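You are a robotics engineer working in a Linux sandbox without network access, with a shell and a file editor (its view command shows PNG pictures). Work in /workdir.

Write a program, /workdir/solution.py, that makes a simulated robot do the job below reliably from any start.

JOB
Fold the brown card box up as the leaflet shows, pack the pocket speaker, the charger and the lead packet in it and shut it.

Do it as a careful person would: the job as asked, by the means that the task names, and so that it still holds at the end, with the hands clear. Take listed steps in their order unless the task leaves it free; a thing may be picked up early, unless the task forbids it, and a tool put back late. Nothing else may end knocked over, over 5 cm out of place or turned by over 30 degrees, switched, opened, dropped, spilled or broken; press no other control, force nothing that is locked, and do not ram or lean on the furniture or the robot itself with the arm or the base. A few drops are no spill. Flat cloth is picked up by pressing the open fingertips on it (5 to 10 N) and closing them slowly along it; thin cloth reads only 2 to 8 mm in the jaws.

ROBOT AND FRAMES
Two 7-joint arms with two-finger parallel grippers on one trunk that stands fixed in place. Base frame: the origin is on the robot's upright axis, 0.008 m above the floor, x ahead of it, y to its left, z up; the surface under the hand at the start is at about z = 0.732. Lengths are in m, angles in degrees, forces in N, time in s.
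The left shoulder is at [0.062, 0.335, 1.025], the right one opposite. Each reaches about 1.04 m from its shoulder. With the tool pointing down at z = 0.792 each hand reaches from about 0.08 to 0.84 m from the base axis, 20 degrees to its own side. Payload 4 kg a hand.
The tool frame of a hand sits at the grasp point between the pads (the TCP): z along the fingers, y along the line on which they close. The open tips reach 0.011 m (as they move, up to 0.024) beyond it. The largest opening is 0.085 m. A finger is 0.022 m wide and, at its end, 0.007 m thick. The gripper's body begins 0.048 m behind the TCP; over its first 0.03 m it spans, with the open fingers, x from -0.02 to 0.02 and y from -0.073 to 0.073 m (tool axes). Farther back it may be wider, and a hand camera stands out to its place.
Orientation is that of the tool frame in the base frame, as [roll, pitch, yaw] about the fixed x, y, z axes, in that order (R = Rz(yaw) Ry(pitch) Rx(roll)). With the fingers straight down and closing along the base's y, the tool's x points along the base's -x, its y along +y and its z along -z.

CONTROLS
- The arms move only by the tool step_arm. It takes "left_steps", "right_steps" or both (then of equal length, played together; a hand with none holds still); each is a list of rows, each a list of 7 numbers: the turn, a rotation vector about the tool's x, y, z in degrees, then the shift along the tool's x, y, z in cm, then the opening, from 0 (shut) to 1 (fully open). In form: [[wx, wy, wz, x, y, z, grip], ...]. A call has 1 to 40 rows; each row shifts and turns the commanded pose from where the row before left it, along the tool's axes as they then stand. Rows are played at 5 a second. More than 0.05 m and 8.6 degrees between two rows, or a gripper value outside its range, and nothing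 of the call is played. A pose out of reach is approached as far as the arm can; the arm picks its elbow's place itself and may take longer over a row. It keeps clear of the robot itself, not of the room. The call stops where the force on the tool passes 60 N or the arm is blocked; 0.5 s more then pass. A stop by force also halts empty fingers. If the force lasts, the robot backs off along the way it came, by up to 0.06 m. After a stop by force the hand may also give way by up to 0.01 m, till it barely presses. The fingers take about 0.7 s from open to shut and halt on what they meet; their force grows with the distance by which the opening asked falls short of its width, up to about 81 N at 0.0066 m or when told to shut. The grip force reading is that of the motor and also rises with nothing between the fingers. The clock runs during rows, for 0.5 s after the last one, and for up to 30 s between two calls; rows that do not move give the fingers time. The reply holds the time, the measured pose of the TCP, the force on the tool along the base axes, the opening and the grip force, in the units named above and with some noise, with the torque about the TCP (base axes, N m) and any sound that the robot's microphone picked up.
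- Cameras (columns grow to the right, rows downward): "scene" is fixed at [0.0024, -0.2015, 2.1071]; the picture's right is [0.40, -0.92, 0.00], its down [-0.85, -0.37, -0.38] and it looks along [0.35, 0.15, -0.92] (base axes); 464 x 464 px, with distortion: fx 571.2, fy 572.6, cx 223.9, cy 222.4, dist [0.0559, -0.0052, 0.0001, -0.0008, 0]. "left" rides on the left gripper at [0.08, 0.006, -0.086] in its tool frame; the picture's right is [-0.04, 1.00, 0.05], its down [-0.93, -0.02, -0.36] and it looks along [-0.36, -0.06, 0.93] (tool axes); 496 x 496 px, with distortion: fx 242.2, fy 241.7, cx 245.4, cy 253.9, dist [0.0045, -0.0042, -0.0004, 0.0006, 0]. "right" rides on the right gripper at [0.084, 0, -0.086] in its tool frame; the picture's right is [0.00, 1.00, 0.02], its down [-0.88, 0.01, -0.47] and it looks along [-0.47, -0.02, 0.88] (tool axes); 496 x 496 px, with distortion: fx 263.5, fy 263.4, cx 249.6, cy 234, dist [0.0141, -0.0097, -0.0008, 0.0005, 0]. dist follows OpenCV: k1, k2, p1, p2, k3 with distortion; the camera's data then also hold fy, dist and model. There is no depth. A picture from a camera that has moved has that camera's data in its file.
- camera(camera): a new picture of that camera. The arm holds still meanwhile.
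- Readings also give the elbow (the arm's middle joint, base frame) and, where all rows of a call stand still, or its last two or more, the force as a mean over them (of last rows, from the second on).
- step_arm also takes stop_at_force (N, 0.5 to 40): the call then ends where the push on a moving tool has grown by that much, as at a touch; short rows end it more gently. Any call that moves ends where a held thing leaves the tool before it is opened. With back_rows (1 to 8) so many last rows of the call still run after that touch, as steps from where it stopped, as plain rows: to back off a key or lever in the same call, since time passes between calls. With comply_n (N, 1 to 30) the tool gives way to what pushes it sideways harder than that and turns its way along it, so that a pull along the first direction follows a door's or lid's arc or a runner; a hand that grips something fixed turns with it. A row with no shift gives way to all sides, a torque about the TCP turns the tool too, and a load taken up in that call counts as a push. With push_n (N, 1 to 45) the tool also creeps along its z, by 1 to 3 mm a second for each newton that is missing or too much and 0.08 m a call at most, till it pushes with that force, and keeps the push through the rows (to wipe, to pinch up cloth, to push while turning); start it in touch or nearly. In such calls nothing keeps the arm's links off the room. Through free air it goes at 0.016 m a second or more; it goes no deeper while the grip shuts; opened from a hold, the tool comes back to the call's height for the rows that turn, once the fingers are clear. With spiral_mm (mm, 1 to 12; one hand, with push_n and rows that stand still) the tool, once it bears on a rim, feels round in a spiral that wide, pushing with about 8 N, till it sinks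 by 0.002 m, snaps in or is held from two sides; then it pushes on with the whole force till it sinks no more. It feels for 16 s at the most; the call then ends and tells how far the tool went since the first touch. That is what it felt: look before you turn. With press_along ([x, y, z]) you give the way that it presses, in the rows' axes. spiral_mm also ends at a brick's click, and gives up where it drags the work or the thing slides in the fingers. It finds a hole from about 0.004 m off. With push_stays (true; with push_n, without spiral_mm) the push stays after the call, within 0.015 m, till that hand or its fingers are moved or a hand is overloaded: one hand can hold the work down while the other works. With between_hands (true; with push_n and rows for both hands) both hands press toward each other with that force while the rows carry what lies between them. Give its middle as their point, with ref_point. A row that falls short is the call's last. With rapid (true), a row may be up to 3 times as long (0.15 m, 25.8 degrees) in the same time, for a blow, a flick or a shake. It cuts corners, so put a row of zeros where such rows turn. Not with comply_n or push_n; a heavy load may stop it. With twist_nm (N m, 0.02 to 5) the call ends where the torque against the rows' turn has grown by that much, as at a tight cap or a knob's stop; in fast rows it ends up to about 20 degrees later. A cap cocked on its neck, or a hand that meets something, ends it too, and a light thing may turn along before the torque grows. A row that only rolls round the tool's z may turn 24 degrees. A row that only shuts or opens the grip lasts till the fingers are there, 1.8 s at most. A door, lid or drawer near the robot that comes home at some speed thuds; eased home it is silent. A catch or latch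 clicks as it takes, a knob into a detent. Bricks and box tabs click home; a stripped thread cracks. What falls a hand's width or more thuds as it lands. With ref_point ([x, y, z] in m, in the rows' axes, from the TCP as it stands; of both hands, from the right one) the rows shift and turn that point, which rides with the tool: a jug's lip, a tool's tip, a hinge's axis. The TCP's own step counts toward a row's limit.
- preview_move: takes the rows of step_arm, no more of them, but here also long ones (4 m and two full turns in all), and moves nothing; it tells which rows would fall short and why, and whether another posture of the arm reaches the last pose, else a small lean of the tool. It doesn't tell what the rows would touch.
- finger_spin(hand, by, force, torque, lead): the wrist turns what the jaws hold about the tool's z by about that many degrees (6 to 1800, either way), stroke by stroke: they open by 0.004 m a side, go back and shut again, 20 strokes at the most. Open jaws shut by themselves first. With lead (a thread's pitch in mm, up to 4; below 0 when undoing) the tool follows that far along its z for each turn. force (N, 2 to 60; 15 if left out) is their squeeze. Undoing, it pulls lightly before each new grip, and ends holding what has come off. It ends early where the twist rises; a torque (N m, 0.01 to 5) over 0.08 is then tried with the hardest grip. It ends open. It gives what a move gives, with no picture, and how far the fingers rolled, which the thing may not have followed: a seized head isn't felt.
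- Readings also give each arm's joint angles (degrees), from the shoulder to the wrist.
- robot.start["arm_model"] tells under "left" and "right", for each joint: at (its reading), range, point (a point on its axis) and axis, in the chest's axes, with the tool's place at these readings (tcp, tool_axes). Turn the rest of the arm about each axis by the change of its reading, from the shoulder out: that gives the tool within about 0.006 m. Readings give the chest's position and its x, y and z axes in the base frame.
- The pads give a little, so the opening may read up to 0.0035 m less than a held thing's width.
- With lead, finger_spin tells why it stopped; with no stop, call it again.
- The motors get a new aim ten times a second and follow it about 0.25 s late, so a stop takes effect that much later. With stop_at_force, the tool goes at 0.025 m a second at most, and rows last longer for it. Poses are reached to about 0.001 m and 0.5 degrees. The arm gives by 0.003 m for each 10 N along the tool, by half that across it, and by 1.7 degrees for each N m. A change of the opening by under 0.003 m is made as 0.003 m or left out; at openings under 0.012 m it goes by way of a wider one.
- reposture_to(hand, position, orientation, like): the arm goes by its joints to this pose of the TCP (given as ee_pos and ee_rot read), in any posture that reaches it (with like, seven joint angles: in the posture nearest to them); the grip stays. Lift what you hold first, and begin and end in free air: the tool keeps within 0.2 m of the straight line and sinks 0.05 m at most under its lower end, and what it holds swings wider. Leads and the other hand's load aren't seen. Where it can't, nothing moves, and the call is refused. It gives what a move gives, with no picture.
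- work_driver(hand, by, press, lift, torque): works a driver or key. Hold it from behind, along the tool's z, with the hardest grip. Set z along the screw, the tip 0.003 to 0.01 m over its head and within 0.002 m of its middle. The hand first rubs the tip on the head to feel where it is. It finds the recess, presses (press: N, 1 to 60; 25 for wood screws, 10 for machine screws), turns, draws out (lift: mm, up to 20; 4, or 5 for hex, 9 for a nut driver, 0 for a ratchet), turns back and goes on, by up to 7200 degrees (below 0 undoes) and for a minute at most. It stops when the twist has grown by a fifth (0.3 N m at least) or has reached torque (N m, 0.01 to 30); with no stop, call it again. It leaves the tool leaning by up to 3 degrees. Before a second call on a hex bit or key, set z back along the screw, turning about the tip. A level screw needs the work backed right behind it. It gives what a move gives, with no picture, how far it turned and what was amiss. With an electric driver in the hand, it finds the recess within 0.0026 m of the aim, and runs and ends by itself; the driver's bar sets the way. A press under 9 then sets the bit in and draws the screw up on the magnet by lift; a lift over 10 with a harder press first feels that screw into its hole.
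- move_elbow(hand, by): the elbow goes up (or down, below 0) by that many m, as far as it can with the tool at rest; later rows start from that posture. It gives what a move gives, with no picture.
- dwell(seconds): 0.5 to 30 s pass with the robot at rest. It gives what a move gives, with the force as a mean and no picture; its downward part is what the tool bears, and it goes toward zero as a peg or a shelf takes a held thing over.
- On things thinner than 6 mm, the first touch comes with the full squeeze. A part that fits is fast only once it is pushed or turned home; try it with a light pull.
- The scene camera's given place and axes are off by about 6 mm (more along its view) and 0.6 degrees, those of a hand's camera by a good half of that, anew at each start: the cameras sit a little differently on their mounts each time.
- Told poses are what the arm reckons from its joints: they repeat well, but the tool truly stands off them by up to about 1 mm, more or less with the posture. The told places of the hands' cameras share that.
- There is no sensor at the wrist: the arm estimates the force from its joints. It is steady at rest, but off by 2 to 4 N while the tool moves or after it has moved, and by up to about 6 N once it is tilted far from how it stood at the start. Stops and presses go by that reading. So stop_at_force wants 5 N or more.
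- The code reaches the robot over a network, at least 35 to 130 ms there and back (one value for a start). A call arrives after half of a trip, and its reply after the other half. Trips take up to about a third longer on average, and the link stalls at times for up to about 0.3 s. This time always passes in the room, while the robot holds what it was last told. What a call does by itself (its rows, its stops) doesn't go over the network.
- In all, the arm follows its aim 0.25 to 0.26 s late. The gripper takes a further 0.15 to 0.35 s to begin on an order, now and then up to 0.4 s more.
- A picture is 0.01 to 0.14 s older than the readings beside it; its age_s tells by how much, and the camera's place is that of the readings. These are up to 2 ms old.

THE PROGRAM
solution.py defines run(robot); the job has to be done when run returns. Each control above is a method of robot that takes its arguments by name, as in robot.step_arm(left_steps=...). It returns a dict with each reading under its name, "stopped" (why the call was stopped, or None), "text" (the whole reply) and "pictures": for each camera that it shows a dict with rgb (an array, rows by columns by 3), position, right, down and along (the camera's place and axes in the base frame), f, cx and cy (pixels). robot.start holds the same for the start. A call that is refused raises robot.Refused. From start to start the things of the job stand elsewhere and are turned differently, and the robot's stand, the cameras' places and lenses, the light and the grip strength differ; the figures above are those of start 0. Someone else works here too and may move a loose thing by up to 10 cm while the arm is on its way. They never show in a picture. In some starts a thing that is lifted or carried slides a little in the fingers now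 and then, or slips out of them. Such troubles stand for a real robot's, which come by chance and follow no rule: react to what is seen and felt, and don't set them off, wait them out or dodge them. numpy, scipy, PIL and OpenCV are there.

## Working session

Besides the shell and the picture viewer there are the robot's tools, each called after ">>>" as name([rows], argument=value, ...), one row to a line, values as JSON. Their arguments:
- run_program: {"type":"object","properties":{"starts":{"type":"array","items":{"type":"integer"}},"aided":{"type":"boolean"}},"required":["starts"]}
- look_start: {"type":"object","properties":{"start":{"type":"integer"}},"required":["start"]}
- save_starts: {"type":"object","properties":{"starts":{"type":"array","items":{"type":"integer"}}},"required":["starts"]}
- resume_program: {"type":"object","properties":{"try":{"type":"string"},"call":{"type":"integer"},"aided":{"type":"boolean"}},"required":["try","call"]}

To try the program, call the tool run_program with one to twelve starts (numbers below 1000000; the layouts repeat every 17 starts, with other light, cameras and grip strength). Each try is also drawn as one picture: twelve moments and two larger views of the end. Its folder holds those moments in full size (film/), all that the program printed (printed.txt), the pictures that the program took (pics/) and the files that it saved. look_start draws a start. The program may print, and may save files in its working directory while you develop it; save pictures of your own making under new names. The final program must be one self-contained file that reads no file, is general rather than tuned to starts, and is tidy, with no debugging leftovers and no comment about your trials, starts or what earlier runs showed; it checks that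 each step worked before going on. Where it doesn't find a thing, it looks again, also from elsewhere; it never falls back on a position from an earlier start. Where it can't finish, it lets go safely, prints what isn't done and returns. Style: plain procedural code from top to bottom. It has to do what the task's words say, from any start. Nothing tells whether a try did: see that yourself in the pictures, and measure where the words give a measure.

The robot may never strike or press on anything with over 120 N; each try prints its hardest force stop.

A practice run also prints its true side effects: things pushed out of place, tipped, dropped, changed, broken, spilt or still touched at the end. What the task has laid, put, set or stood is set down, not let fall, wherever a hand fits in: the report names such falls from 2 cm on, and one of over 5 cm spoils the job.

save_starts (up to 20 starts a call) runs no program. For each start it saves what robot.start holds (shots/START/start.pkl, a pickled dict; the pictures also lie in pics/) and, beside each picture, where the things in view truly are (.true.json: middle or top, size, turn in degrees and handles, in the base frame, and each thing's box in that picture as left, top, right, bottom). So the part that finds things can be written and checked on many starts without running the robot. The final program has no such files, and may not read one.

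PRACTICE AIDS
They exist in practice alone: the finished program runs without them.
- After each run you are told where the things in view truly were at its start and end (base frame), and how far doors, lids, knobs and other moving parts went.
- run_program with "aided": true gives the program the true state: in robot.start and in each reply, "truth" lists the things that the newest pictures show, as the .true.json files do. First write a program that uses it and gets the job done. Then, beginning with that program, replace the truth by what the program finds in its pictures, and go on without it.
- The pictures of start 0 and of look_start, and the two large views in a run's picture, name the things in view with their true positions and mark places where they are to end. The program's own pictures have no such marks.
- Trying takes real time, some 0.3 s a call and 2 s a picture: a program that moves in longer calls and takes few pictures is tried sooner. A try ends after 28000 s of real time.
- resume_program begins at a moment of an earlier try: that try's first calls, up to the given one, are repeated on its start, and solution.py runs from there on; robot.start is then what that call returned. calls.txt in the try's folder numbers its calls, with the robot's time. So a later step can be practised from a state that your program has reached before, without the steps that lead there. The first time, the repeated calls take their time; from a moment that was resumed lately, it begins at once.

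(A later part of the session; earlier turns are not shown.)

>>> run_program(starts=[137,141,148,150,152,153,157,160,161,162,163,164], aided=true)

```text
start 137: the program ran to its end; ended at 714 s after 405 calls; force stops 0; side effects: none; picture: runs/083_start137/film.png
truly, at the start (base frame, m): brown card box middle [0.501, -0.023, 0.75], turned -72.0 degrees; pocket speaker middle [0.687, 0.281, 0.759], turned -144.0 degrees; brown card box inside top [0.503, -0.023, 0.752], turned -72.0 degrees; charger middle [0.509, -0.279, 0.759], turned -149.0 degrees; lead packet middle [0.613, 0.22, 0.759], turned 75.0 degrees; brown card box right front ear middle [0.457, -0.152, 0.75], turned to -0.0 degrees (shut 90.0, open 0.0); brown card box wall top middle [0.401, -0.056, 0.75], turned to -0.0 degrees (shut 90.0, open 0.0); brown card box right side middle [0.535, -0.127, 0.75], turned to 0.0 degrees (shut 90.0, open 0.0); brown card box inner wall middle [0.377, -0.063, 0.75], turned to -0.0 degrees (shut 90.0, open 0.0); brown card box front wall middle [0.425, -0.048, 0.75], turned to -0.0 degrees (shut 90.0, open 0.0); brown card box left back ear middle [0.542, 0.105, 0.75], turned to 0.0 degrees (shut 90.0, open 0.0); brown card box right back ear middle [0.609, -0.103, 0.75], turned to 0.0 degrees (shut 90.0, open 0.0); brown card box left side middle [0.467, 0.081, 0.75], turned to 0.0 degrees (shut 90.0, open 0.0); brown card box left lid wing middle [0.619, 0.118, 0.75], turned to 0.0 degrees (shut 90.0, open 0.0); brown card box back wall middle [0.576, 0.001, 0.75], turned to -0.0 degrees (shut 90.0, open 0.0); brown card box left front ear middle [0.39, 0.055, 0.75], turned to -0.0 degrees (shut 90.0, open 0.0)
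truly, at the end (base frame, m): brown card box right lid wing middle [0.501, 0.02, 0.778], turned to 91.7 degrees (shut 90.0, open 0.0); brown card box left lid wing middle [0.49, 0.183, 0.778], turned to 90.7 degrees (shut 90.0, open 0.0); brown card box right side middle [0.497, 0.015, 0.773], turned to 89.7 degrees (shut 90.0, open 0.0); brown card box left side middle [0.484, 0.188, 0.773], turned to 89.5 degrees (shut 90.0, open 0.0); brown card box lid middle [0.498, 0.102, 0.794], turned to 94.1 degrees (shut 90.0, open 0.0); brown card box back wall middle [0.548, 0.105, 0.773], turned to 87.3 degrees (shut 90.0, open 0.0); brown card box wall top middle [0.437, 0.097, 0.795], turned to 93.8 degrees (shut 90.0, open 0.0); brown card box lid flap middle [0.445, 0.098, 0.775], turned to 85.5 degrees (shut 90.0, open 0.0); brown card box inner wall middle [0.441, 0.098, 0.773], turned to 85.3 degrees (shut 90.0, open 0.0); brown card box front wall middle [0.434, 0.097, 0.773], turned to 89.4 degrees (shut 90.0, open 0.0); leaflet middle [0.766, -0.371, 0.882], turned -87.0 degrees
truly, parts that move: brown card box right front ear turns from 90 (shut) to 0 (open) degrees: -0 at the start, -0.7 to 154.5 on the way, 89.6 at the end; brown card box wall top turns from 90 (shut) to 0 (open) degrees: -0 at the start, -0 to 97.5 on the way, 93.8 at the end; brown card box right side turns from 90 (shut) to 0 (open) degrees: 0 at the start, 0 to 134.6 on the way, 89.7 at the end; brown card box inner wall turns from 90 (shut) to 0 (open) degrees: -0 at the start, -5.1 to 108.9 on the way, 85.3 at the end; brown card box front wall turns from 90 (shut) to 0 (open) degrees: -0 at the start, -0.3 to 90.7 on the way, 89.4 at the end; brown card box left back ear turns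 from 90 (shut) to 0 (open) degrees: 0 at the start, -1.5 to 152.1 on the way, 89.4 at the end; brown card box right back ear turns from 90 (shut) to 0 (open) degrees: 0 at the start, -0.7 to 151.1 on the way, 89.4 at the end; brown card box left side turns from 90 (shut) to 0 (open) degrees: 0 at the start, 0 to 135 on the way, 89.5 at the end

start 141: the program ran to its end; ended at 795 s after 430 calls; force stops 0; side effects: none; picture: runs/083_start141/film.png
truly, at the start (base frame, m): brown card box middle [0.541, -0.096, 0.735], turned 100.0 degrees; pocket speaker middle [0.643, 0.076, 0.743], turned 144.0 degrees; brown card box inside top [0.54, -0.096, 0.736], turned 100.0 degrees; charger middle [0.464, 0.148, 0.743], turned -159.0 degrees; lead packet middle [0.326, -0.302, 0.743], turned -171.0 degrees; brown card box right side middle [0.522, 0.012, 0.735], turned to 0.0 degrees (shut 90.0, open 0.0); brown card box right front ear middle [0.603, 0.026, 0.735], turned to -0.0 degrees (shut 90.0, open 0.0); brown card box left back ear middle [0.483, -0.217, 0.735], turned to 0.0 degrees (shut 90.0, open 0.0); brown card box left lid wing middle [0.405, -0.219, 0.735], turned to 0.0 degrees (shut 90.0, open 0.0); brown card box right back ear middle [0.445, -0.002, 0.735], turned to 0.0 degrees (shut 90.0, open 0.0); brown card box left side middle [0.56, -0.203, 0.735], turned to 0.0 degrees (shut 90.0, open 0.0); brown card box back wall middle [0.463, -0.109, 0.735], turned to -0.0 degrees (shut 90.0, open 0.0); brown card box lid middle [0.39, -0.122, 0.735], turned to -0.0 degrees (shut 90.0, open 0.0); leaflet middle [0.539, -0.53, 0.866], turned -86.0 degrees; brown card box left front ear middle [0.641, -0.189, 0.735],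 turned to -0.0 degrees (shut 90.0, open 0.0); brown card box right lid wing middle [0.371, -0.026, 0.735], turned to 0.0 degrees (shut 90.0, open 0.0)
truly, at the end (base frame, m): brown card box left lid wing middle [0.479, 0.111, 0.763], turned to 91.9 degrees (shut 90.0, open 0.0); brown card box right lid wing middle [0.471, -0.052, 0.763], turned to 93.3 degrees (shut 90.0, open 0.0); brown card box left side middle [0.476, 0.116, 0.758], turned to 89.1 degrees (shut 90.0, open 0.0); brown card box right side middle [0.468, -0.057, 0.758], turned to 89.4 degrees (shut 90.0, open 0.0); brown card box lid middle [0.477, 0.029, 0.779], turned to 91.1 degrees (shut 90.0, open 0.0); brown card box wall top middle [0.418, 0.032, 0.78], turned to 89.8 degrees (shut 90.0, open 0.0); brown card box back wall middle [0.528, 0.027, 0.758], turned to 89.5 degrees (shut 90.0, open 0.0); brown card box lid flap middle [0.426, 0.032, 0.761], turned to 89.0 degrees (shut 90.0, open 0.0); brown card box inner wall middle [0.422, 0.032, 0.758], turned to 89.3 degrees (shut 90.0, open 0.0); brown card box front wall middle [0.415, 0.032, 0.758], turned to 89.3 degrees (shut 90.0, open 0.0)
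truly, parts that move: brown card box right side turns from 90 (shut) to 0 (open) degrees: 0 at the start, 0 to 134.9 on the way, 89.4 at the end; brown card box right front ear turns from 90 (shut) to 0 (open) degrees: -0 at the start, -1.3 to 154.3 on the way, 89.6 at the end; brown card box left back ear turns from 90 (shut) to 0 (open) degrees: 0 at the start, -1.4 to 152.4 on the way, 89.5 at the end; brown card box left lid wing turns from 90 (shut) to 0 (open) degrees: 0 at the start, 0 to 156.5 on the way, 91.9 at the end; brown card box right back ear turns from 90 (shut) to 0 (open) degrees: 0 at the start, -1.3 to 152.2 on the way, 89.5 at the end; brown card box left side turns from 90 (shut) to 0 (open) degrees: 0 at the start, 0 to 134.9 on the way, 89.1 at the end; brown card box back wall turns from 90 (shut) to 0 (open) degrees: -0 at the start, -0.7 to 90.6 on the way, 89.5 at the end; brown card box lid turns from 90 (shut) to 0 (open) degrees: -0 at the start, -0 to 91.1 on the way, 91.1 at the end

start 148: the program ran to its end; ended at 706 s after 388 calls; force stops 0; side effects: none; picture: runs/083_start148/film.png
truly, at the start (base frame, m): brown card box middle [0.401, 0.016, 0.75], turned -92.0 degrees; pocket speaker middle [0.557, 0.189, 0.759], turned 122.0 degrees; brown card box inside top [0.403, 0.016, 0.751], turned -92.0 degrees; charger middle [0.687, 0.013, 0.759], turned 120.0 degrees; lead packet middle [0.315, -0.213, 0.758], turned -29.0 degrees; brown card box right back ear middle [0.476, -0.095, 0.75], turned to 0.0 degrees (shut 90.0, open 0.0); brown card box right lid wing middle [0.553, -0.087, 0.75], turned to 0.0 degrees (shut 90.0, open 0.0); brown card box right side middle [0.397, -0.093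, 0.75], turned to 0.0 degrees (shut 90.0, open 0.0); brown card box lid middle [0.554, 0.011, 0.75], turned to -0.0 degrees (shut 90.0, open 0.0); brown card box back wall middle [0.48, 0.014, 0.75], turned to -0.0 degrees (shut 90.0, open 0.0); brown card box left back ear middle [0.483, 0.123, 0.75], turned to 0.0 degrees (shut 90.0, open 0.0); brown card box left side middle [0.405, 0.126, 0.75], turned to 0.0 degrees (shut 90.0, open 0.0); brown card box right front ear middle [0.315, -0.09, 0.75], turned to -0.0 degrees (shut 90.0, open 0.0); brown card box lid flap middle [0.624, 0.009, 0.75], turned to 0.0 degrees (shut 90.0, open 0.0); brown card box left lid wing middle [0.56, 0.109, 0.75], turned to 0.0 degrees (shut 90.0, open 0.0); leaflet middle [0.61, -0.479, 0.881], turned -104.0 degrees
truly, at the end (base frame, m): brown card box middle [0.475, 0.061, 0.75], turned -85.0 degrees; brown card box inside top [0.477, 0.061, 0.751], turned -85.0 degrees; brown card box right lid wing middle [0.484, -0.02, 0.778], turned to 93.3 degrees (shut 90.0, open 0.0); brown card box left lid wing middle [0.471, 0.141, 0.778], turned to 93.9 degrees (shut 90.0, open 0.0); brown card box right side middle [0.482, -0.026, 0.773], turned to 89.3 degrees (shut 90.0, open 0.0); brown card box left side middle [0.468, 0.147, 0.773], turned to 89.2 degrees (shut 90.0, open 0.0); brown card box lid middle [0.479, 0.061, 0.794], turned to 91.0 degrees (shut 90.0, open 0.0); brown card box wall top middle [0.421, 0.056, 0.795], turned to 88.6 degrees (shut 90.0, open 0.0); brown card box back wall middle [0.531, 0.065, 0.773], turned to 90.3 degrees (shut 90.0, open 0.0); brown card box lid flap middle [0.429, 0.057, 0.774], turned to 89.2 degrees (shut 90.0, open 0.0); brown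 card box inner wall middle [0.425, 0.057, 0.773], turned to 90.5 degrees (shut 90.0, open 0.0); brown card box front wall middle [0.418, 0.056, 0.773], turned to 89.3 degrees (shut 90.0, open 0.0)
truly, parts that move: brown card box right back ear turns from 90 (shut) to 0 (open) degrees: 0 at the start, -2.5 to 153.6 on the way, 90 at the end; brown card box right lid wing turns from 90 (shut) to 0 (open) degrees: 0 at the start, 0 to 160.1 on the way, 93.3 at the end; brown card box right side turns from 90 (shut) to 0 (open) degrees: 0 at the start, 0 to 135.6 on the way, 89.3 at the end; brown card box lid turns from 90 (shut) to 0 (open) degrees: -0 at the start, -0 to 91 on the way, 91 at the end; brown card box back wall turns from 90 (shut) to 0 (open) degrees: -0 at the start, -0.9 to 90.5 on the way, 90.3 at the end; brown card box left back ear turns from 90 (shut) to 0 (open) degrees: 0 at the start, -2 to 152 on the way, 89.8 at the end; brown card box left side turns from 90 (shut) to 0 (open) degrees: 0 at the start, 0 to 135.3 on the way, 89.2 at the end; brown card box right front ear turns from 90 (shut) to 0 (open) degrees: -0 at the start, -2.5 to 154.9 on the way, 89.6 at the end

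start 150: the program ran to its end; ended at 699 s after 375 calls; force stops 0; side effects: none; picture: runs/083_start150/film.png
truly, at the start (base frame, m): brown card box middle [0.548, -0.146, 0.742], turned -83.0 degrees; pocket speaker middle [0.374, 0.043, 0.75], turned 81.0 degrees; brown card box inside top [0.55, -0.145, 0.743], turned -83.0 degrees; charger middle [0.539, 0.088, 0.75], turned 34.0 degrees; lead packet middle [0.424, -0.332, 0.749], turned 0.0 degrees; brown card box left side middle [0.535, -0.037, 0.742], turned to 0.0 degrees (shut 90.0, open 0.0); brown card box left back ear middle [0.613, -0.028, 0.742], turned to 0.0 degrees (shut 90.0, open 0.0); brown card box left front ear middle [0.454, -0.047, 0.742], turned to -0.0 degrees (shut 90.0, open 0.0); brown card box right front ear middle [0.479, -0.263, 0.742], turned to -0.0 degrees (shut 90.0, open 0.0); brown card box left lid wing middle [0.691, -0.03, 0.742], turned to 0.0 degrees (shut 90.0, open 0.0); brown card box right side middle [0.561, -0.254, 0.742], turned to 0.0 degrees (shut 90.0, open 0.0); leaflet middle [0.589, -0.573, 0.873], turned -106.0 degrees; brown card box inner wall middle [0.418, -0.161, 0.742], turned to 0.0 degrees (shut 90.0, open 0.0); brown card box wall top middle [0.443, -0.158, 0.742], turned to -0.0 degrees (shut 90.0, open 0.0); brown card box front wall middle [0.469, -0.155, 0.742], turned to -0.0 degrees (shut 90.0, open 0.0); brown card box right back ear middle [0.639, -0.245, 0.742], turned to 0.0 degrees (shut 90.0, open 0.0)
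truly, at the end (base frame, m): brown card box inside top [0.474, -0.013, 0.743], turned -89.0 degrees; brown card box right lid wing middle [0.478, -0.094, 0.772], turned to 94.5 degrees (shut 90.0, open 0.0); brown card box left lid wing middle [0.474, 0.068, 0.772], turned to 91.8 degrees (shut 90.0, open 0.0); brown card box right side middle [0.474, -0.1, 0.764], turned to 89.2 degrees (shut 90.0, open 0.0); brown card box left side middle [0.47, 0.073, 0.764], turned to 89.4 degrees (shut 90.0, open 0.0); brown card box lid middle [0.479, -0.013, 0.789], turned to 90.9 degrees (shut 90.0, open 0.0); brown card box wall top middle [0.419, -0.015, 0.787], turned to 86.7 degrees (shut 90.0, open 0.0); brown card box back wall middle [0.53, -0.012, 0.764], turned to 87.0 degrees (shut 90.0, open 0.0); brown card box lid flap middle [0.427, -0.014, 0.772], turned to 88.3 degrees (shut 90.0, open 0.0); brown card box inner wall middle [0.422, -0.015, 0.765], turned to 92.4 degrees (shut 90.0, open 0.0); brown card box front wall middle [0.415, -0.015, 0.764], turned to 89.3 degrees (shut 90.0, open 0.0)
truly, parts that move: brown card box left side turns from 90 (shut) to 0 (open) degrees: 0 at the start, 0 to 135.1 on the way, 89.4 at the end; brown card box left back ear turns from 90 (shut) to 0 (open) degrees: 0 at the start, -1.7 to 151.2 on the way, 89.3 at the end; brown card box left front ear turns from 90 (shut) to 0 (open) degrees: -0 at the start, -1.7 to 154.7 on the way, 89.6 at the end; brown card box right front ear turns from 90 (shut) to 0 (open) degrees: -0 at the start, -2.3 to 154.8 on the way, 89.6 at the end; brown card box left lid wing turns from 90 (shut) to 0 (open) degrees: 0 at the start, -0.1 to 156.2 on the way, 91.8 at the end; brown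 card box right side turns from 90 (shut) to 0 (open) degrees: 0 at the start, 0 to 135.5 on the way, 89.2 at the end; brown card box inner wall turns from 90 (shut) to 0 (open) degrees: 0 at the start, -1.4 to 122.8 on the way, 92.4 at the end; brown card box wall top turns from 90 (shut) to 0 (open) degrees: -0 at the start, -0 to 87.9 on the way, 86.7 at the end

start 152: the program ran to its end; ended at 724 s after 403 calls; force stops 0; side effects: none; picture: runs/083_start152/film.png
truly, at the start (base frame, m): brown card box middle [0.505, 0.029, 0.738], turned -89.0 degrees; pocket speaker middle [0.451, 0.19, 0.747], turned -172.0 degrees; brown card box inside top [0.507, 0.029, 0.74], turned -89.0 degrees; charger middle [0.567, 0.191, 0.747], turned 15.0 degrees; lead packet middle [0.544, -0.208, 0.745], turned -114.0 degrees; brown card box right side middle [0.506, -0.08, 0.738], turned to 0.0 degrees (shut 90.0, open 0.0); brown card box right back ear middle [0.585, -0.079, 0.738], turned to 0.0 degrees (shut 90.0, open 0.0); brown card box right front ear middle [0.424, -0.08, 0.738], turned to -0.0 degrees (shut 90.0, open 0.0); brown card box right lid wing middle [0.662, -0.067, 0.738], turned to 0.0 degrees (shut 90.0, open 0.0); brown card box back wall middle [0.584, 0.03, 0.738], turned to -0.0 degrees (shut 90.0, open 0.0); brown card box left side middle [0.504, 0.139, 0.738], turned to 0.0 degrees (shut 90.0, open 0.0); brown card box front wall middle [0.426, 0.029, 0.738], turned to -0.0 degrees (shut 90.0, open 0.0); brown card box left front ear middle [0.422, 0.138, 0.738], turned to -0.0 degrees (shut 90.0, open 0.0); brown card box wall top middle [0.4, 0.028, 0.738], turned to -0.0 degrees (shut 90.0, open 0.0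); brown card box left back ear middle [0.583, 0.139, 0.738], turned to 0.0 degrees (shut 90.0, open 0.0); leaflet middle [0.786, -0.306, 0.869], turned -82.0 degrees
truly, at the end (base frame, m): brown card box right lid wing middle [0.464, 0.012, 0.767], turned to 93.8 degrees (shut 90.0, open 0.0); brown card box left lid wing middle [0.469, 0.174, 0.767], turned to 92.8 degrees (shut 90.0, open 0.0); brown card box left side middle [0.465, 0.18, 0.761], turned to 89.7 degrees (shut 90.0, open 0.0); brown card box right side middle [0.459, 0.007, 0.761], turned to 89.7 degrees (shut 90.0, open 0.0); brown card box lid middle [0.469, 0.093, 0.784], turned to 92.3 degrees (shut 90.0, open 0.0); brown card box wall top middle [0.408, 0.095, 0.783], turned to 93.3 degrees (shut 90.0, open 0.0); brown card box back wall middle [0.52, 0.091, 0.761], turned to 87.2 degrees (shut 90.0, open 0.0); brown card box lid flap middle [0.417, 0.095, 0.766], turned to 87.1 degrees (shut 90.0, open 0.0); brown card box inner wall middle [0.412, 0.095, 0.761], turned to 85.8 degrees (shut 90.0, open 0.0); brown card box front wall middle [0.405, 0.095, 0.761], turned to 89.4 degrees (shut 90.0, open 0.0); leaflet middle [0.786, -0.306, 0.869], turned -82.0 degrees
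truly, parts that move: brown card box right side turns from 90 (shut) to 0 (open) degrees: 0 at the start, 0 to 135.7 on the way, 89.7 at the end; brown card box right back ear turns from 90 (shut) to 0 (open) degrees: 0 at the start, -2.6 to 152.3 on the way, 89.4 at the end; brown card box right front ear turns from 90 (shut) to 0 (open) degrees: -0 at the start, -2.6 to 154.3 on the way, 89.6 at the end; brown card box right lid wing turns from 90 (shut) to 0 (open) degrees: 0 at the start, 0 to 160.3 on the way, 93.8 at the end; brown card box back wall turns from 90 (shut) to 0 (open) degrees: -0 at the start, -0.3 to 90.5 on the way, 87.2 at the end; brown card box left side turns from 90 (shut) to 0 (open) degrees: 0 at the start, 0 to 136.2 on the way, 89.7 at the end; brown card box front wall turns from 90 (shut) to 0 (open) degrees: -0 at the start, -0.2 to 90.7 on the way, 89.4 at the end; brown card box left front ear turns from 90 (shut) to 0 (open) degrees: -0 at the start, -3.6 to 156.2 on the way, 89.6 at the end

start 153: the program ran to its end; ended at 691 s after 356 calls; force stops 0; side effects: none; picture: runs/083_start153/film.png
truly, at the start (base frame, m): brown card box middle [0.373, 0.158, 0.734], turned -114.0 degrees; pocket speaker middle [0.613, 0.418, 0.742], turned 80.0 degrees; brown card box inside top [0.375, 0.157, 0.735], turned -114.0 degrees; charger middle [0.446, 0.357, 0.743], turned 79.0 degrees; lead packet middle [0.393, -0.126, 0.741], turned 163.0 degrees; brown card box left front ear middle [0.342, 0.291, 0.734], turned to -0.0 degrees (shut 90.0, open 0.0); brown card box right back ear middle [0.401, 0.027, 0.734], turned to 0.0 degrees (shut 90.0, open 0.0); brown card box right side middle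 [0.329, 0.058, 0.734], turned to 0.0 degrees (shut 90.0, open 0.0); brown card box right lid wing middle [0.476, 0.006, 0.734], turned to 0.0 degrees (shut 90.0, open 0.0); brown card box left side middle [0.417, 0.258, 0.734], turned to 0.0 degrees (shut 90.0, open 0.0); brown card box back wall middle [0.446, 0.126, 0.734], turned to -0.0 degrees (shut 90.0, open 0.0); brown card box right front ear middle [0.255, 0.091, 0.734], turned to -0.0 degrees (shut 90.0, open 0.0); brown card box lid middle [0.514, 0.097, 0.734], turned to -0.0 degrees (shut 90.0, open 0.0); brown card box left back ear middle [0.489, 0.226, 0.734], turned to 0.0 degrees (shut 90.0, open 0.0); brown card box lid flap middle [0.577, 0.069, 0.734], turned to 0.0 degrees (shut 90.0, open 0.0); brown card box front wall middle [0.301, 0.19, 0.734], turned to -0.0 degrees (shut 90.0, open 0.0)
truly, at the end (base frame, m): brown card box middle [0.428, 0.261, 0.734], turned -99.0 degrees; brown card box left lid wing middle [0.444, 0.342, 0.763], turned to 90.8 degrees (shut 90.0, open 0.0); brown card box right lid wing middle [0.42, 0.181, 0.763], turned to 93.4 degrees (shut 90.0, open 0.0); brown card box left side middle [0.441, 0.347, 0.756], turned to 89.4 degrees (shut 90.0, open 0.0); brown card box right back ear middle [0.471, 0.193, 0.756], turned to 89.3 degrees (shut 90.0, open 0.0); brown card box right side middle [0.415, 0.176, 0.756], turned to 89.6 degrees (shut 90.0, open 0.0); brown card box lid middle [0.435, 0.26, 0.779], turned to 92.4 degrees (shut 90.0, open 0.0); brown card box wall top middle [0.375, 0.269, 0.779], turned to 91.3 degrees (shut 90.0, open 0.0); brown card box back wall middle [0.485, 0.253, 0.756], turned to 87.1 degrees (shut 90.0, open 0.0); brown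 card box lid flap middle [0.383, 0.268, 0.761], turned to 87.0 degrees (shut 90.0, open 0.0); brown card box inner wall middle [0.379, 0.269, 0.756], turned to 87.8 degrees (shut 90.0, open 0.0); brown card box front wall middle [0.371, 0.27, 0.756], turned to 89.3 degrees (shut 90.0, open 0.0); leaflet middle [0.657, -0.23, 0.865], turned -84.0 degrees
truly, parts that move: brown card box left front ear turns from 90 (shut) to 0 (open) degrees: -0 at the start, -2.9 to 155.1 on the way, 89.6 at the end; brown card box right back ear turns from 90 (shut) to 0 (open) degrees: 0 at the start, -0.5 to 151.3 on the way, 89.3 at the end; brown card box right side turns from 90 (shut) to 0 (open) degrees: 0 at the start, 0 to 134.4 on the way, 89.6 at the end; brown card box right lid wing turns from 90 (shut) to 0 (open) degrees: 0 at the start, 0 to 161.5 on the way, 93.4 at the end; brown card box left side turns from 90 (shut) to 0 (open) degrees: 0 at the start, 0 to 135.8 on the way, 89.4 at the end; brown card box back wall turns from 90 (shut) to 0 (open) degrees: -0 at the start, -0.9 to 90.3 on the way, 87.1 at the end; brown card box right front ear turns from 90 (shut) to 0 (open) degrees: -0 at the start, -0.6 to 153.9 on the way, 89.6 at the end; brown card box lid turns from 90 (shut) to 0 (open) degrees: -0 at the start, -0.1 to 92.5 on the way, 92.4 at the end

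start 157: the program ran to its end; ended at 716 s after 388 calls; force stops 0; side effects: none; picture: runs/083_start157/film.png
truly, at the start (base frame, m): brown card box middle [0.455, -0.12, 0.75], turned -90.0 degrees; pocket speaker middle [0.477, -0.316, 0.759], turned 159.0 degrees; brown card box inside top [0.456, -0.12, 0.752], turned -90.0 degrees; charger middle [0.417, 0.074, 0.759], turned -78.0 degrees; lead packet middle [0.46, 0.143, 0.758], turned 138.0 degrees; brown card box right side middle [0.455, -0.229, 0.75], turned to 0.0 degrees (shut 90.0, open 0.0); brown card box right back ear middle [0.533, -0.229, 0.75], turned to 0.0 degrees (shut 90.0, open 0.0); brown card box right front ear middle [0.373, -0.229, 0.75], turned to -0.0 degrees (shut 90.0, open 0.0); brown card box left side middle [0.455, -0.011, 0.75], turned to 0.0 degrees (shut 90.0, open 0.0); brown card box right lid wing middle [0.61, -0.218, 0.75], turned to 0.0 degrees (shut 90.0, open 0.0); brown card box left front ear middle [0.373, -0.011, 0.75], turned to -0.0 degrees (shut 90.0, open 0.0); brown card box back wall middle [0.534, -0.12, 0.75], turned to -0.0 degrees (shut 90.0, open 0.0); brown card box left back ear middle [0.533, -0.011, 0.75], turned to 0.0 degrees (shut 90.0, open 0.0); brown card box front wall middle [0.375, -0.12, 0.75], turned to -0.0 degrees (shut 90.0, open 0.0); brown card box wall top middle [0.35, -0.12, 0.75], turned to -0.0 degrees (shut 90.0, open 0.0); brown card box lid middle [0.608, -0.12, 0.75], turned to -0.0 degrees (shut 90.0, open 0.0)
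truly, at the end (base frame, m): brown card box right lid wing middle [0.493, -0.096, 0.78], turned to 93.4 degrees (shut 90.0, open 0.0); brown card box left lid wing middle [0.484, 0.066, 0.78], turned to 90.8 degrees (shut 90.0, open 0.0); brown card box right side middle [0.489, -0.102, 0.773], turned to 89.5 degrees (shut 90.0, open 0.0); brown card box left side middle [0.479, 0.071, 0.773], turned to 89.2 degrees (shut 90.0, open 0.0); brown card box lid middle [0.491, -0.015, 0.796], turned to 92.1 degrees (shut 90.0, open 0.0); brown card box back wall middle [0.542, -0.012, 0.773], turned to 87.1 degrees (shut 90.0, open 0.0); brown card box wall top middle [0.431, -0.019, 0.795], turned to 90.8 degrees (shut 90.0, open 0.0); brown card box lid flap middle [0.439, -0.018, 0.778], turned to 87.3 degrees (shut 90.0, open 0.0); brown card box inner wall middle [0.435, -0.018, 0.773], turned to 88.3 degrees (shut 90.0, open 0.0); brown card box front wall middle [0.428, -0.019, 0.773], turned to 89.3 degrees (shut 90.0, open 0.0); leaflet middle [0.595, -0.553, 0.881], turned -100.0 degrees
truly, parts that move: brown card box right side turns from 90 (shut) to 0 (open) degrees: 0 at the start, 0 to 135.3 on the way, 89.5 at the end; brown card box right back ear turns from 90 (shut) to 0 (open) degrees: 0 at the start, -2 to 151.4 on the way, 89.3 at the end; brown card box right front ear turns from 90 (shut) to 0 (open) degrees: -0 at the start, -2 to 154 on the way, 89.6 at the end; brown card box left side turns from 90 (shut) to 0 (open) degrees: 0 at the start, 0 to 134.9 on the way, 89.2 at the end; brown card box right lid wing turns from 90 (shut) to 0 (open) degrees: 0 at the start, 0 to 159.1 on the way, 93.4 at the end; brown card box left front ear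 turns from 90 (shut) to 0 (open) degrees: -0 at the start, -1.4 to 155.9 on the way, 89.6 at the end; brown card box back wall turns from 90 (shut) to 0 (open) degrees: -0 at the start, -0.4 to 90.3 on the way, 87.1 at the end; brown card box left back ear turns from 90 (shut) to 0 (open) degrees: 0 at the start, -1.4 to 152.7 on the way, 89.3 at the end

start 160: the program ran to its end; ended at 766 s after 399 calls; force stops 0; side effects: none; picture: runs/083_start160/film.png
truly, at the start (base frame, m): brown card box middle [0.416, 0.137, 0.734], turned 104.0 degrees; pocket speaker middle [0.462, -0.221, 0.743], turned 131.0 degrees; brown card box inside top [0.414, 0.136, 0.735], turned 104.0 degrees; charger middle [0.247, 0.335, 0.742], turned -124.0 degrees; lead packet middle [0.462, 0.435, 0.741], turned 6.0 degrees; leaflet middle [0.658, -0.208, 0.865], turned -88.0 degrees; brown card box right front ear middle [0.469, 0.262, 0.734], turned to -0.0 degrees (shut 90.0, open 0.0); wash basket middle [0.667, -0.64, 0.772], turned -85.0 degrees; brown card box right side middle [0.389, 0.243, 0.734], turned to 0.0 degrees (shut 90.0, open 0.0); brown card box left side middle [0.442, 0.031, 0.734], turned to -0.0 degrees (shut 90.0, open 0.0); brown card box left back ear middle [0.365, 0.012, 0.734], turned to 0.0 degrees (shut 90.0, open 0.0)
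truly, at the end (base frame, m): brown card box middle [0.424, 0.231, 0.734], turned -103.0 degrees; brown card box left lid wing middle [0.447, 0.31, 0.764], turned to 90.9 degrees (shut 90.0, open 0.0); brown card box left side middle [0.444, 0.316, 0.756], turned to 89.2 degrees (shut 90.0, open 0.0); brown card box right lid wing middle [0.409, 0.152, 0.764], turned to 95.5 degrees (shut 90.0, open 0.0); brown card box right back ear middle [0.462, 0.159, 0.756], turned to 89.3 degrees (shut 90.0, open 0.0); brown card box right side middle [0.404, 0.147, 0.756], turned to 89.3 degrees (shut 90.0, open 0.0); brown card box lid middle [0.431, 0.23, 0.78], turned to 91.0 degrees (shut 90.0, open 0.0); brown card box wall top middle [0.372, 0.244, 0.779], turned to 90.9 degrees (shut 90.0, open 0.0); brown card box back wall middle [0.48, 0.218, 0.756], turned to 87.0 degrees (shut 90.0, open 0.0); brown card box lid flap middle [0.38, 0.242, 0.764], turned to 88.2 degrees (shut 90.0, open 0.0); brown card box inner wall middle [0.375, 0.243, 0.756], turned to 88.2 degrees (shut 90.0, open 0.0); brown card box front wall middle [0.369, 0.244, 0.756], turned to 89.3 degrees (shut 90.0, open 0.0); leaflet middle [0.658, -0.208, 0.865], turned -88.0 degrees
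truly, parts that move: brown card box right front ear turns from 90 (shut) to 0 (open) degrees: -0 at the start, -0.3 to 154 on the way, 89.6 at the end; brown card box right side turns from 90 (shut) to 0 (open) degrees: 0 at the start, 0 to 134.2 on the way, 89.3 at the end; brown card box left side turns from 90 (shut) to 0 (open) degrees: -0 at the start, -0 to 135.4 on the way, 89.2 at the end; brown card box left back ear turns from 90 (shut) to 0 (open) degrees: 0 at the start, -2.1 to 152.3 on the way, 89.3 at the end; brown card box right back ear turns from 90 (shut) to 0 (open) degrees: 0 at the start, -0.3 to 153.7 on the way, 89.3 at the end; brown card box front wall turns from 90 (shut) to 0 (open) degrees: -0 at the start, -0 to 90.7 on the way, 89.3 at the end; brown card box wall top turns from 90 (shut) to 0 (open) degrees: -0 at the start, -0 to 98.1 on the way, 90.9 at the end; brown card box inner wall turns from 90 (shut) to 0 (open) degrees: -0 at the start, -8.1 to 108.9 on the way, 88.2 at the end

start 161: the program ran to its end; ended at 719 s after 380 calls; force stops 0; side effects: none; picture: runs/083_start161/film.png
truly, at the start (base frame, m): brown card box middle [0.632, 0.032, 0.747], turned -98.0 degrees; pocket speaker middle [0.669, -0.266, 0.757], turned 41.0 degrees; brown card box inside top [0.634, 0.032, 0.749], turned -98.0 degrees; charger middle [0.601, 0.291, 0.755], turned -102.0 degrees; lead packet middle [0.738, 0.21, 0.754], turned -112.0 degrees; brown card box right front ear middle [0.537, -0.065, 0.747], turned to -0.0 degrees (shut 90.0, open 0.0); brown card box right side middle [0.618, -0.076, 0.747], turned to 0.0 degrees (shut 90.0, open 0.0); brown card box left front ear middle [0.565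, 0.151, 0.747], turned to -0.0 degrees (shut 90.0, open 0.0); brown card box front wall middle [0.553, 0.043, 0.747], turned to -0.0 degrees (shut 90.0, open 0.0); brown card box wall top middle [0.528, 0.046, 0.747], turned to -0.0 degrees (shut 90.0, open 0.0); brown card box right back ear middle [0.696, -0.086, 0.747], turned to 0.0 degrees (shut 90.0, open 0.0); brown card box inner wall middle [0.503, 0.049, 0.747], turned to 0.0 degrees (shut 90.0, open 0.0); brown card box left side middle [0.646, 0.141, 0.747], turned to 0.0 degrees (shut 90.0, open 0.0); brown card box back wall middle [0.711, 0.022, 0.747], turned to -0.0 degrees (shut 90.0, open 0.0); brown card box right lid wing middle [0.774, -0.085, 0.747], turned to 0.0 degrees (shut 90.0, open 0.0); brown card box left back ear middle [0.724, 0.13, 0.747], turned to 0.0 degrees (shut 90.0, open 0.0)
truly, at the end (base frame, m): brown card box middle [0.562, 0.069, 0.747], turned -84.0 degrees; brown card box right lid wing middle [0.575, -0.011, 0.776], turned to 94.0 degrees (shut 90.0, open 0.0); brown card box left lid wing middle [0.559, 0.149, 0.776], turned to 94.4 degrees (shut 90.0, open 0.0); brown card box right side middle [0.571, -0.018, 0.77], turned to 89.8 degrees (shut 90.0, open 0.0); brown card box left side middle [0.554, 0.154, 0.77], turned to 91.7 degrees (shut 90.0, open 0.0); brown card box lid middle [0.569, 0.069, 0.792], turned to 93.1 degrees (shut 90.0, open 0.0); brown card box wall top middle [0.509, 0.063, 0.792], turned to 93.9 degrees (shut 90.0, open 0.0); brown card box back wall middle [0.62, 0.074, 0.77], turned to 87.2 degrees (shut 90.0, open 0.0); brown card box lid flap middle [0.517, 0.064, 0.774], turned to 86.4 degrees (shut 90.0, open 0.0); brown card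 box inner wall middle [0.513, 0.064, 0.77], turned to 85.2 degrees (shut 90.0, open 0.0); brown card box front wall middle [0.506, 0.063, 0.77], turned to 89.4 degrees (shut 90.0, open 0.0)
truly, parts that move: brown card box right front ear turns from 90 (shut) to 0 (open) degrees: -0 at the start, -3.1 to 154.7 on the way, 89.6 at the end; brown card box right side turns from 90 (shut) to 0 (open) degrees: 0 at the start, 0 to 135.9 on the way, 89.8 at the end; brown card box left front ear turns from 90 (shut) to 0 (open) degrees: -0 at the start, -2.6 to 155.3 on the way, 89.6 at the end; brown card box front wall turns from 90 (shut) to 0 (open) degrees: -0 at the start, -0 to 90.7 on the way, 89.4 at the end; brown card box wall top turns from 90 (shut) to 0 (open) degrees: -0 at the start, -1.1 to 97.2 on the way, 93.9 at the end; brown card box right back ear turns from 90 (shut) to 0 (open) degrees: 0 at the start, -3.1 to 151.6 on the way, 89.4 at the end; brown card box inner wall turns from 90 (shut) to 0 (open) degrees: 0 at the start, -5.9 to 108.1 on the way, 85.2 at the end; brown card box left side turns from 90 (shut) to 0 (open) degrees: 0 at the start, 0 to 135.6 on the way, 91.7 at the end

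start 162: the program ran to its end; ended at 765 s after 428 calls; force stops 0; side effects: none; picture: runs/083_start162/film.png
truly, at the start (base frame, m): brown card box middle [0.514, 0.035, 0.751], turned 69.0 degrees; pocket speaker middle [0.702, 0.226, 0.76], turned 81.0 degrees; brown card box inside top [0.513, 0.035, 0.753], turned 69.0 degrees; charger middle [0.362, -0.129, 0.759], turned 53.0 degrees; lead packet middle [0.47, 0.225, 0.759], turned -51.0 degrees; brown card box left front ear middle [0.551, -0.097, 0.751], turned to -0.0 degrees (shut 90.0, open 0.0); brown card box left side middle [0.475, -0.067, 0.751], turned to 0.0 degrees (shut 90.0, open 0.0); brown card box left back ear middle [0.401, -0.038, 0.751], turned to 0.0 degrees (shut 90.0, open 0.0); brown card box front wall middle [0.588, 0.006, 0.751], turned to -0.0 degrees (shut 90.0, open 0.0); brown card box wall top middle [0.612, -0.004, 0.751], turned to -0.0 degrees (shut 90.0, open 0.0); brown card box inner wall middle [0.636, -0.013, 0.751], turned to 0.0 degrees (shut 90.0, open 0.0); leaflet middle [0.708, -0.375, 0.883], turned -95.0 degrees; brown card box right back ear middle [0.481, 0.165, 0.751], turned to 0.0 degrees (shut 90.0, open 0.0); brown card box right lid wing middle [0.405, 0.183, 0.751], turned to 0.0 degrees (shut 90.0, open 0.0); brown card box back wall middle [0.441, 0.064, 0.751], turned to -0.0 degrees (shut 90.0, open 0.0); brown card box right side middle [0.554, 0.136, 0.751], turned to 0.0 degrees (shut 90.0, open 0.0)
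truly, at the end (base frame, m): brown card box right lid wing middle [0.473, 0.008, 0.783], turned to 93.7 degrees (shut 90.0, open 0.0); brown card box left lid wing middle [0.462, 0.17, 0.783], turned to 91.9 degrees (shut 90.0, open 0.0); brown card box right side middle [0.47, 0.001, 0.774], turned to 89.3 degrees (shut 90.0, open 0.0); brown card box left side middle [0.458, 0.175, 0.774], turned to 89.5 degrees (shut 90.0, open 0.0); brown card box lid middle [0.471, 0.089, 0.799], turned to 90.5 degrees (shut 90.0, open 0.0); brown card box wall top middle [0.41, 0.084, 0.797], turned to 88.9 degrees (shut 90.0, open 0.0); brown card box back wall middle [0.521, 0.092, 0.774], turned to 87.0 degrees (shut 90.0, open 0.0); brown card box lid flap middle [0.419, 0.085, 0.783], turned to 88.6 degrees (shut 90.0, open 0.0); brown card box inner wall middle [0.414, 0.085, 0.774], turned to 90.2 degrees (shut 90.0, open 0.0); brown card box front wall middle [0.407, 0.084, 0.774], turned to 89.3 degrees (shut 90.0, open 0.0); leaflet middle [0.708, -0.375, 0.883], turned -95.0 degrees
truly, parts that move: brown card box left front ear turns from 90 (shut) to 0 (open) degrees: -0 at the start, -3.1 to 155.9 on the way, 89.6 at the end; brown card box left side turns from 90 (shut) to 0 (open) degrees: 0 at the start, 0 to 135.9 on the way, 89.5 at the end; brown card box left back ear turns from 90 (shut) to 0 (open) degrees: 0 at the start, -3.1 to 153.1 on the way, 89.3 at the end; brown card box front wall turns from 90 (shut) to 0 (open) degrees: -0 at the start, -0 to 90.8 on the way, 89.3 at the end; brown card box wall top turns from 90 (shut) to 0 (open) degrees: -0 at the start, -0 to 90.3 on the way, 88.9 at the end; brown card box inner wall turns from 90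 (shut) to 0 (open) degrees: 0 at the start, -2.1 to 122.1 on the way, 90.2 at the end; brown card box right back ear turns from 90 (shut) to 0 (open) degrees: 0 at the start, -1.5 to 151.7 on the way, 89.3 at the end; brown card box right lid wing turns from 90 (shut) to 0 (open) degrees: 0 at the start, 0 to 161.7 on the way, 93.7 at the end

start 163: the program ran to its end; ended at 724 s after 389 calls; force stops 0; side effects: none; picture: runs/083_start163/film.png
truly, at the start (base frame, m): brown card box middle [0.487, 0.029, 0.744], turned 1.0 degrees; pocket speaker middle [0.512, 0.335, 0.752], turned -23.0 degrees; brown card box inside top [0.487, 0.031, 0.745], turned 1.0 degrees; charger middle [0.645, 0.251, 0.752], turned -104.0 degrees; lead packet middle [0.448, -0.256, 0.751], turned 144.0 degrees; brown card box inner wall middle [0.489, -0.102, 0.744], turned to 0.0 degrees (shut 90.0, open 0.0); brown card box wall top middle [0.489, -0.076, 0.744], turned to -0.0 degrees (shut 90.0, open 0.0); brown card box front wall middle [0.488, -0.05, 0.744], turned to -0.0 degrees (shut 90.0, open 0.0); leaflet middle [0.662, -0.358, 0.875], turned -96.0 degrees; brown card box right front ear middle [0.597, -0.051, 0.744], turned to -0.0 degrees (shut 90.0, open 0.0); brown card box lid flap middle [0.483, 0.252, 0.744], turned to 0.0 degrees (shut 90.0, open 0.0); brown card box left front ear middle [0.379, -0.055, 0.744], turned to -0.0 degrees (shut 90.0, open 0.0); brown card box lid middle [0.485, 0.182, 0.744], turned to -0.0 degrees (shut 90.0, open 0.0); brown card box left lid wing middle [0.386, 0.183, 0.744], turned to 0.0 degrees (shut 90.0, open 0.0); brown card box right lid wing middle [0.583, 0.186, 0.744], turned to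 0.0 degrees (shut 90.0, open 0.0); brown card box right side middle [0.596, 0.031, 0.744], turned to 0.0 degrees (shut 90.0, open 0.0)
truly, at the end (base frame, m): brown card box middle [0.474, 0.162, 0.744], turned -90.0 degrees; brown card box inside top [0.476, 0.162, 0.745], turned -90.0 degrees; brown card box left lid wing middle [0.478, 0.244, 0.773], turned to 90.4 degrees (shut 90.0, open 0.0); brown card box right lid wing middle [0.479, 0.081, 0.774], turned to 94.2 degrees (shut 90.0, open 0.0); brown card box left side middle [0.474, 0.249, 0.766], turned to 89.3 degrees (shut 90.0, open 0.0); brown card box right side middle [0.475, 0.075, 0.766], turned to 89.4 degrees (shut 90.0, open 0.0); brown card box lid middle [0.482, 0.162, 0.79], turned to 91.8 degrees (shut 90.0, open 0.0); brown card box back wall middle [0.532, 0.163, 0.766], turned to 87.1 degrees (shut 90.0, open 0.0); brown card box wall top middle [0.421, 0.162, 0.789], turned to 91.1 degrees (shut 90.0, open 0.0); brown card box lid flap middle [0.429, 0.162, 0.772], turned to 87.5 degrees (shut 90.0, open 0.0); brown card box inner wall middle [0.425, 0.162, 0.766], turned to 88.0 degrees (shut 90.0, open 0.0); brown card box front wall middle [0.417, 0.162, 0.766], turned to 89.3 degrees (shut 90.0, open 0.0); leaflet middle [0.662, -0.358, 0.875], turned -96.0 degrees
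truly, parts that move: brown card box inner wall turns from 90 (shut) to 0 (open) degrees: 0 at the start, -6.8 to 108.5 on the way, 88 at the end; brown card box wall top turns from 90 (shut) to 0 (open) degrees: -0 at the start, -0 to 97.7 on the way, 91.1 at the end; brown card box front wall turns from 90 (shut) to 0 (open) degrees: -0 at the start, -0 to 90.7 on the way, 89.3 at the end; brown card box right front ear turns from 90 (shut) to 0 (open) degrees: -0 at the start, -0.3 to 153.2 on the way, 89.6 at the end; brown card box lid flap turns from 90 (shut) to 0 (open) degrees: 0 at the start, -1.3 to 117.6 on the way, 87.5 at the end; brown card box left front ear turns from 90 (shut) to 0 (open) degrees: -0 at the start, -2.3 to 154.7 on the way, 89.6 at the end; brown card box lid turns from 90 (shut) to 0 (open) degrees: -0 at the start, -0.6 to 92 on the way, 91.8 at the end; brown card box left lid wing turns from 90 (shut) to 0 (open) degrees: 0 at the start, -0.2 to 153.9 on the way, 90.4 at the end

start 164: the program ran to its end; ended at 655 s after 336 calls; force stops 0; side effects: none; picture: runs/083_start164/film.png
truly, at the start (base frame, m): brown card box middle [0.436, 0.179, 0.733], turned -179.0 degrees; pocket speaker middle [0.32, 0.448, 0.741], turned 99.0 degrees; brown card box inside top [0.436, 0.177, 0.734], turned -179.0 degrees; charger middle [0.416, 0.491, 0.742], turned 25.0 degrees; lead packet middle [0.571, -0.105, 0.741], turned 8.0 degrees; brown card box right lid wing middle [0.341, 0.021, 0.733], turned to 0.0 degrees (shut 90.0, open 0.0); brown card box lid middle [0.439, 0.025, 0.733], turned to -0.0 degrees (shut 90.0, open 0.0); brown card box right back ear middle [0.329, 0.098, 0.733],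 turned to 0.0 degrees (shut 90.0, open 0.0); brown card box back wall middle [0.438, 0.099, 0.733], turned to -0.0 degrees (shut 90.0, open 0.0); brown card box lid flap middle [0.441, -0.044, 0.733], turned to 0.0 degrees (shut 90.0, open 0.0); brown card box right side middle [0.327, 0.176, 0.733], turned to 0.0 degrees (shut 90.0, open 0.0); brown card box left lid wing middle [0.538, 0.025, 0.733], turned to 0.0 degrees (shut 90.0, open 0.0); brown card box left back ear middle [0.547, 0.102, 0.733], turned to 0.0 degrees (shut 90.0, open 0.0); brown card box left side middle [0.545, 0.181, 0.733], turned to 0.0 degrees (shut 90.0, open 0.0); brown card box right front ear middle [0.325, 0.258, 0.733], turned to -0.0 degrees (shut 90.0, open 0.0); brown card box front wall middle [0.434, 0.258, 0.733], turned to -0.0 degrees (shut 90.0, open 0.0)
truly, at the end (base frame, m): brown card box middle [0.428, 0.218, 0.733], turned -96.0 degrees; brown card box inside top [0.43, 0.217, 0.734], turned -96.0 degrees; brown card box left lid wing middle [0.442, 0.298, 0.761], turned to 92.0 degrees (shut 90.0, open 0.0); brown card box right lid wing middle [0.424, 0.137, 0.761], turned to 94.9 degrees (shut 90.0, open 0.0); brown card box left side middle [0.437, 0.304, 0.756], turned to 89.5 degrees (shut 90.0, open 0.0); brown card box right side middle [0.419, 0.131, 0.756], turned to 89.6 degrees (shut 90.0, open 0.0); brown card box lid middle [0.435, 0.217, 0.777], turned to 93.6 degrees (shut 90.0, open 0.0); brown card box wall top middle [0.375, 0.223, 0.778], turned to 92.8 degrees (shut 90.0, open 0.0); brown card box back wall middle [0.485, 0.211, 0.756], turned to 87.3 degrees (shut 90.0, open 0.0); brown card box lid flap middle [0.383, 0.222, 0.758], turned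 to 85.9 degrees (shut 90.0, open 0.0); brown card box inner wall middle [0.379, 0.223, 0.756], turned to 86.3 degrees (shut 90.0, open 0.0); brown card box front wall middle [0.372, 0.224, 0.756], turned to 89.4 degrees (shut 90.0, open 0.0); leaflet middle [0.781, -0.116, 0.864], turned -78.0 degrees
truly, parts that move: brown card box right lid wing turns from 90 (shut) to 0 (open) degrees: 0 at the start, 0 to 161.9 on the way, 94.9 at the end; brown card box lid turns from 90 (shut) to 0 (open) degrees: -0 at the start, -0 to 93.6 on the way, 93.6 at the end; brown card box right back ear turns from 90 (shut) to 0 (open) degrees: 0 at the start, -1.5 to 153.5 on the way, 89.4 at the end; brown card box back wall turns from 90 (shut) to 0 (open) degrees: -0 at the start, -1.6 to 90.2 on the way, 87.3 at the end; brown card box lid flap turns from 90 (shut) to 0 (open) degrees: 0 at the start, -1.3 to 117.4 on the way, 85.9 at the end; brown card box right side turns from 90 (shut) to 0 (open) degrees: 0 at the start, 0 to 134.7 on the way, 89.6 at the end; brown card box left lid wing turns from 90 (shut) to 0 (open) degrees: 0 at the start, -0.3 to 156.6 on the way, 92 at the end; brown card box left back ear turns from 90 (shut) to 0 (open) degrees: 0 at the start, -3.1 to 150.4 on the way, 89.4 at the end
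```

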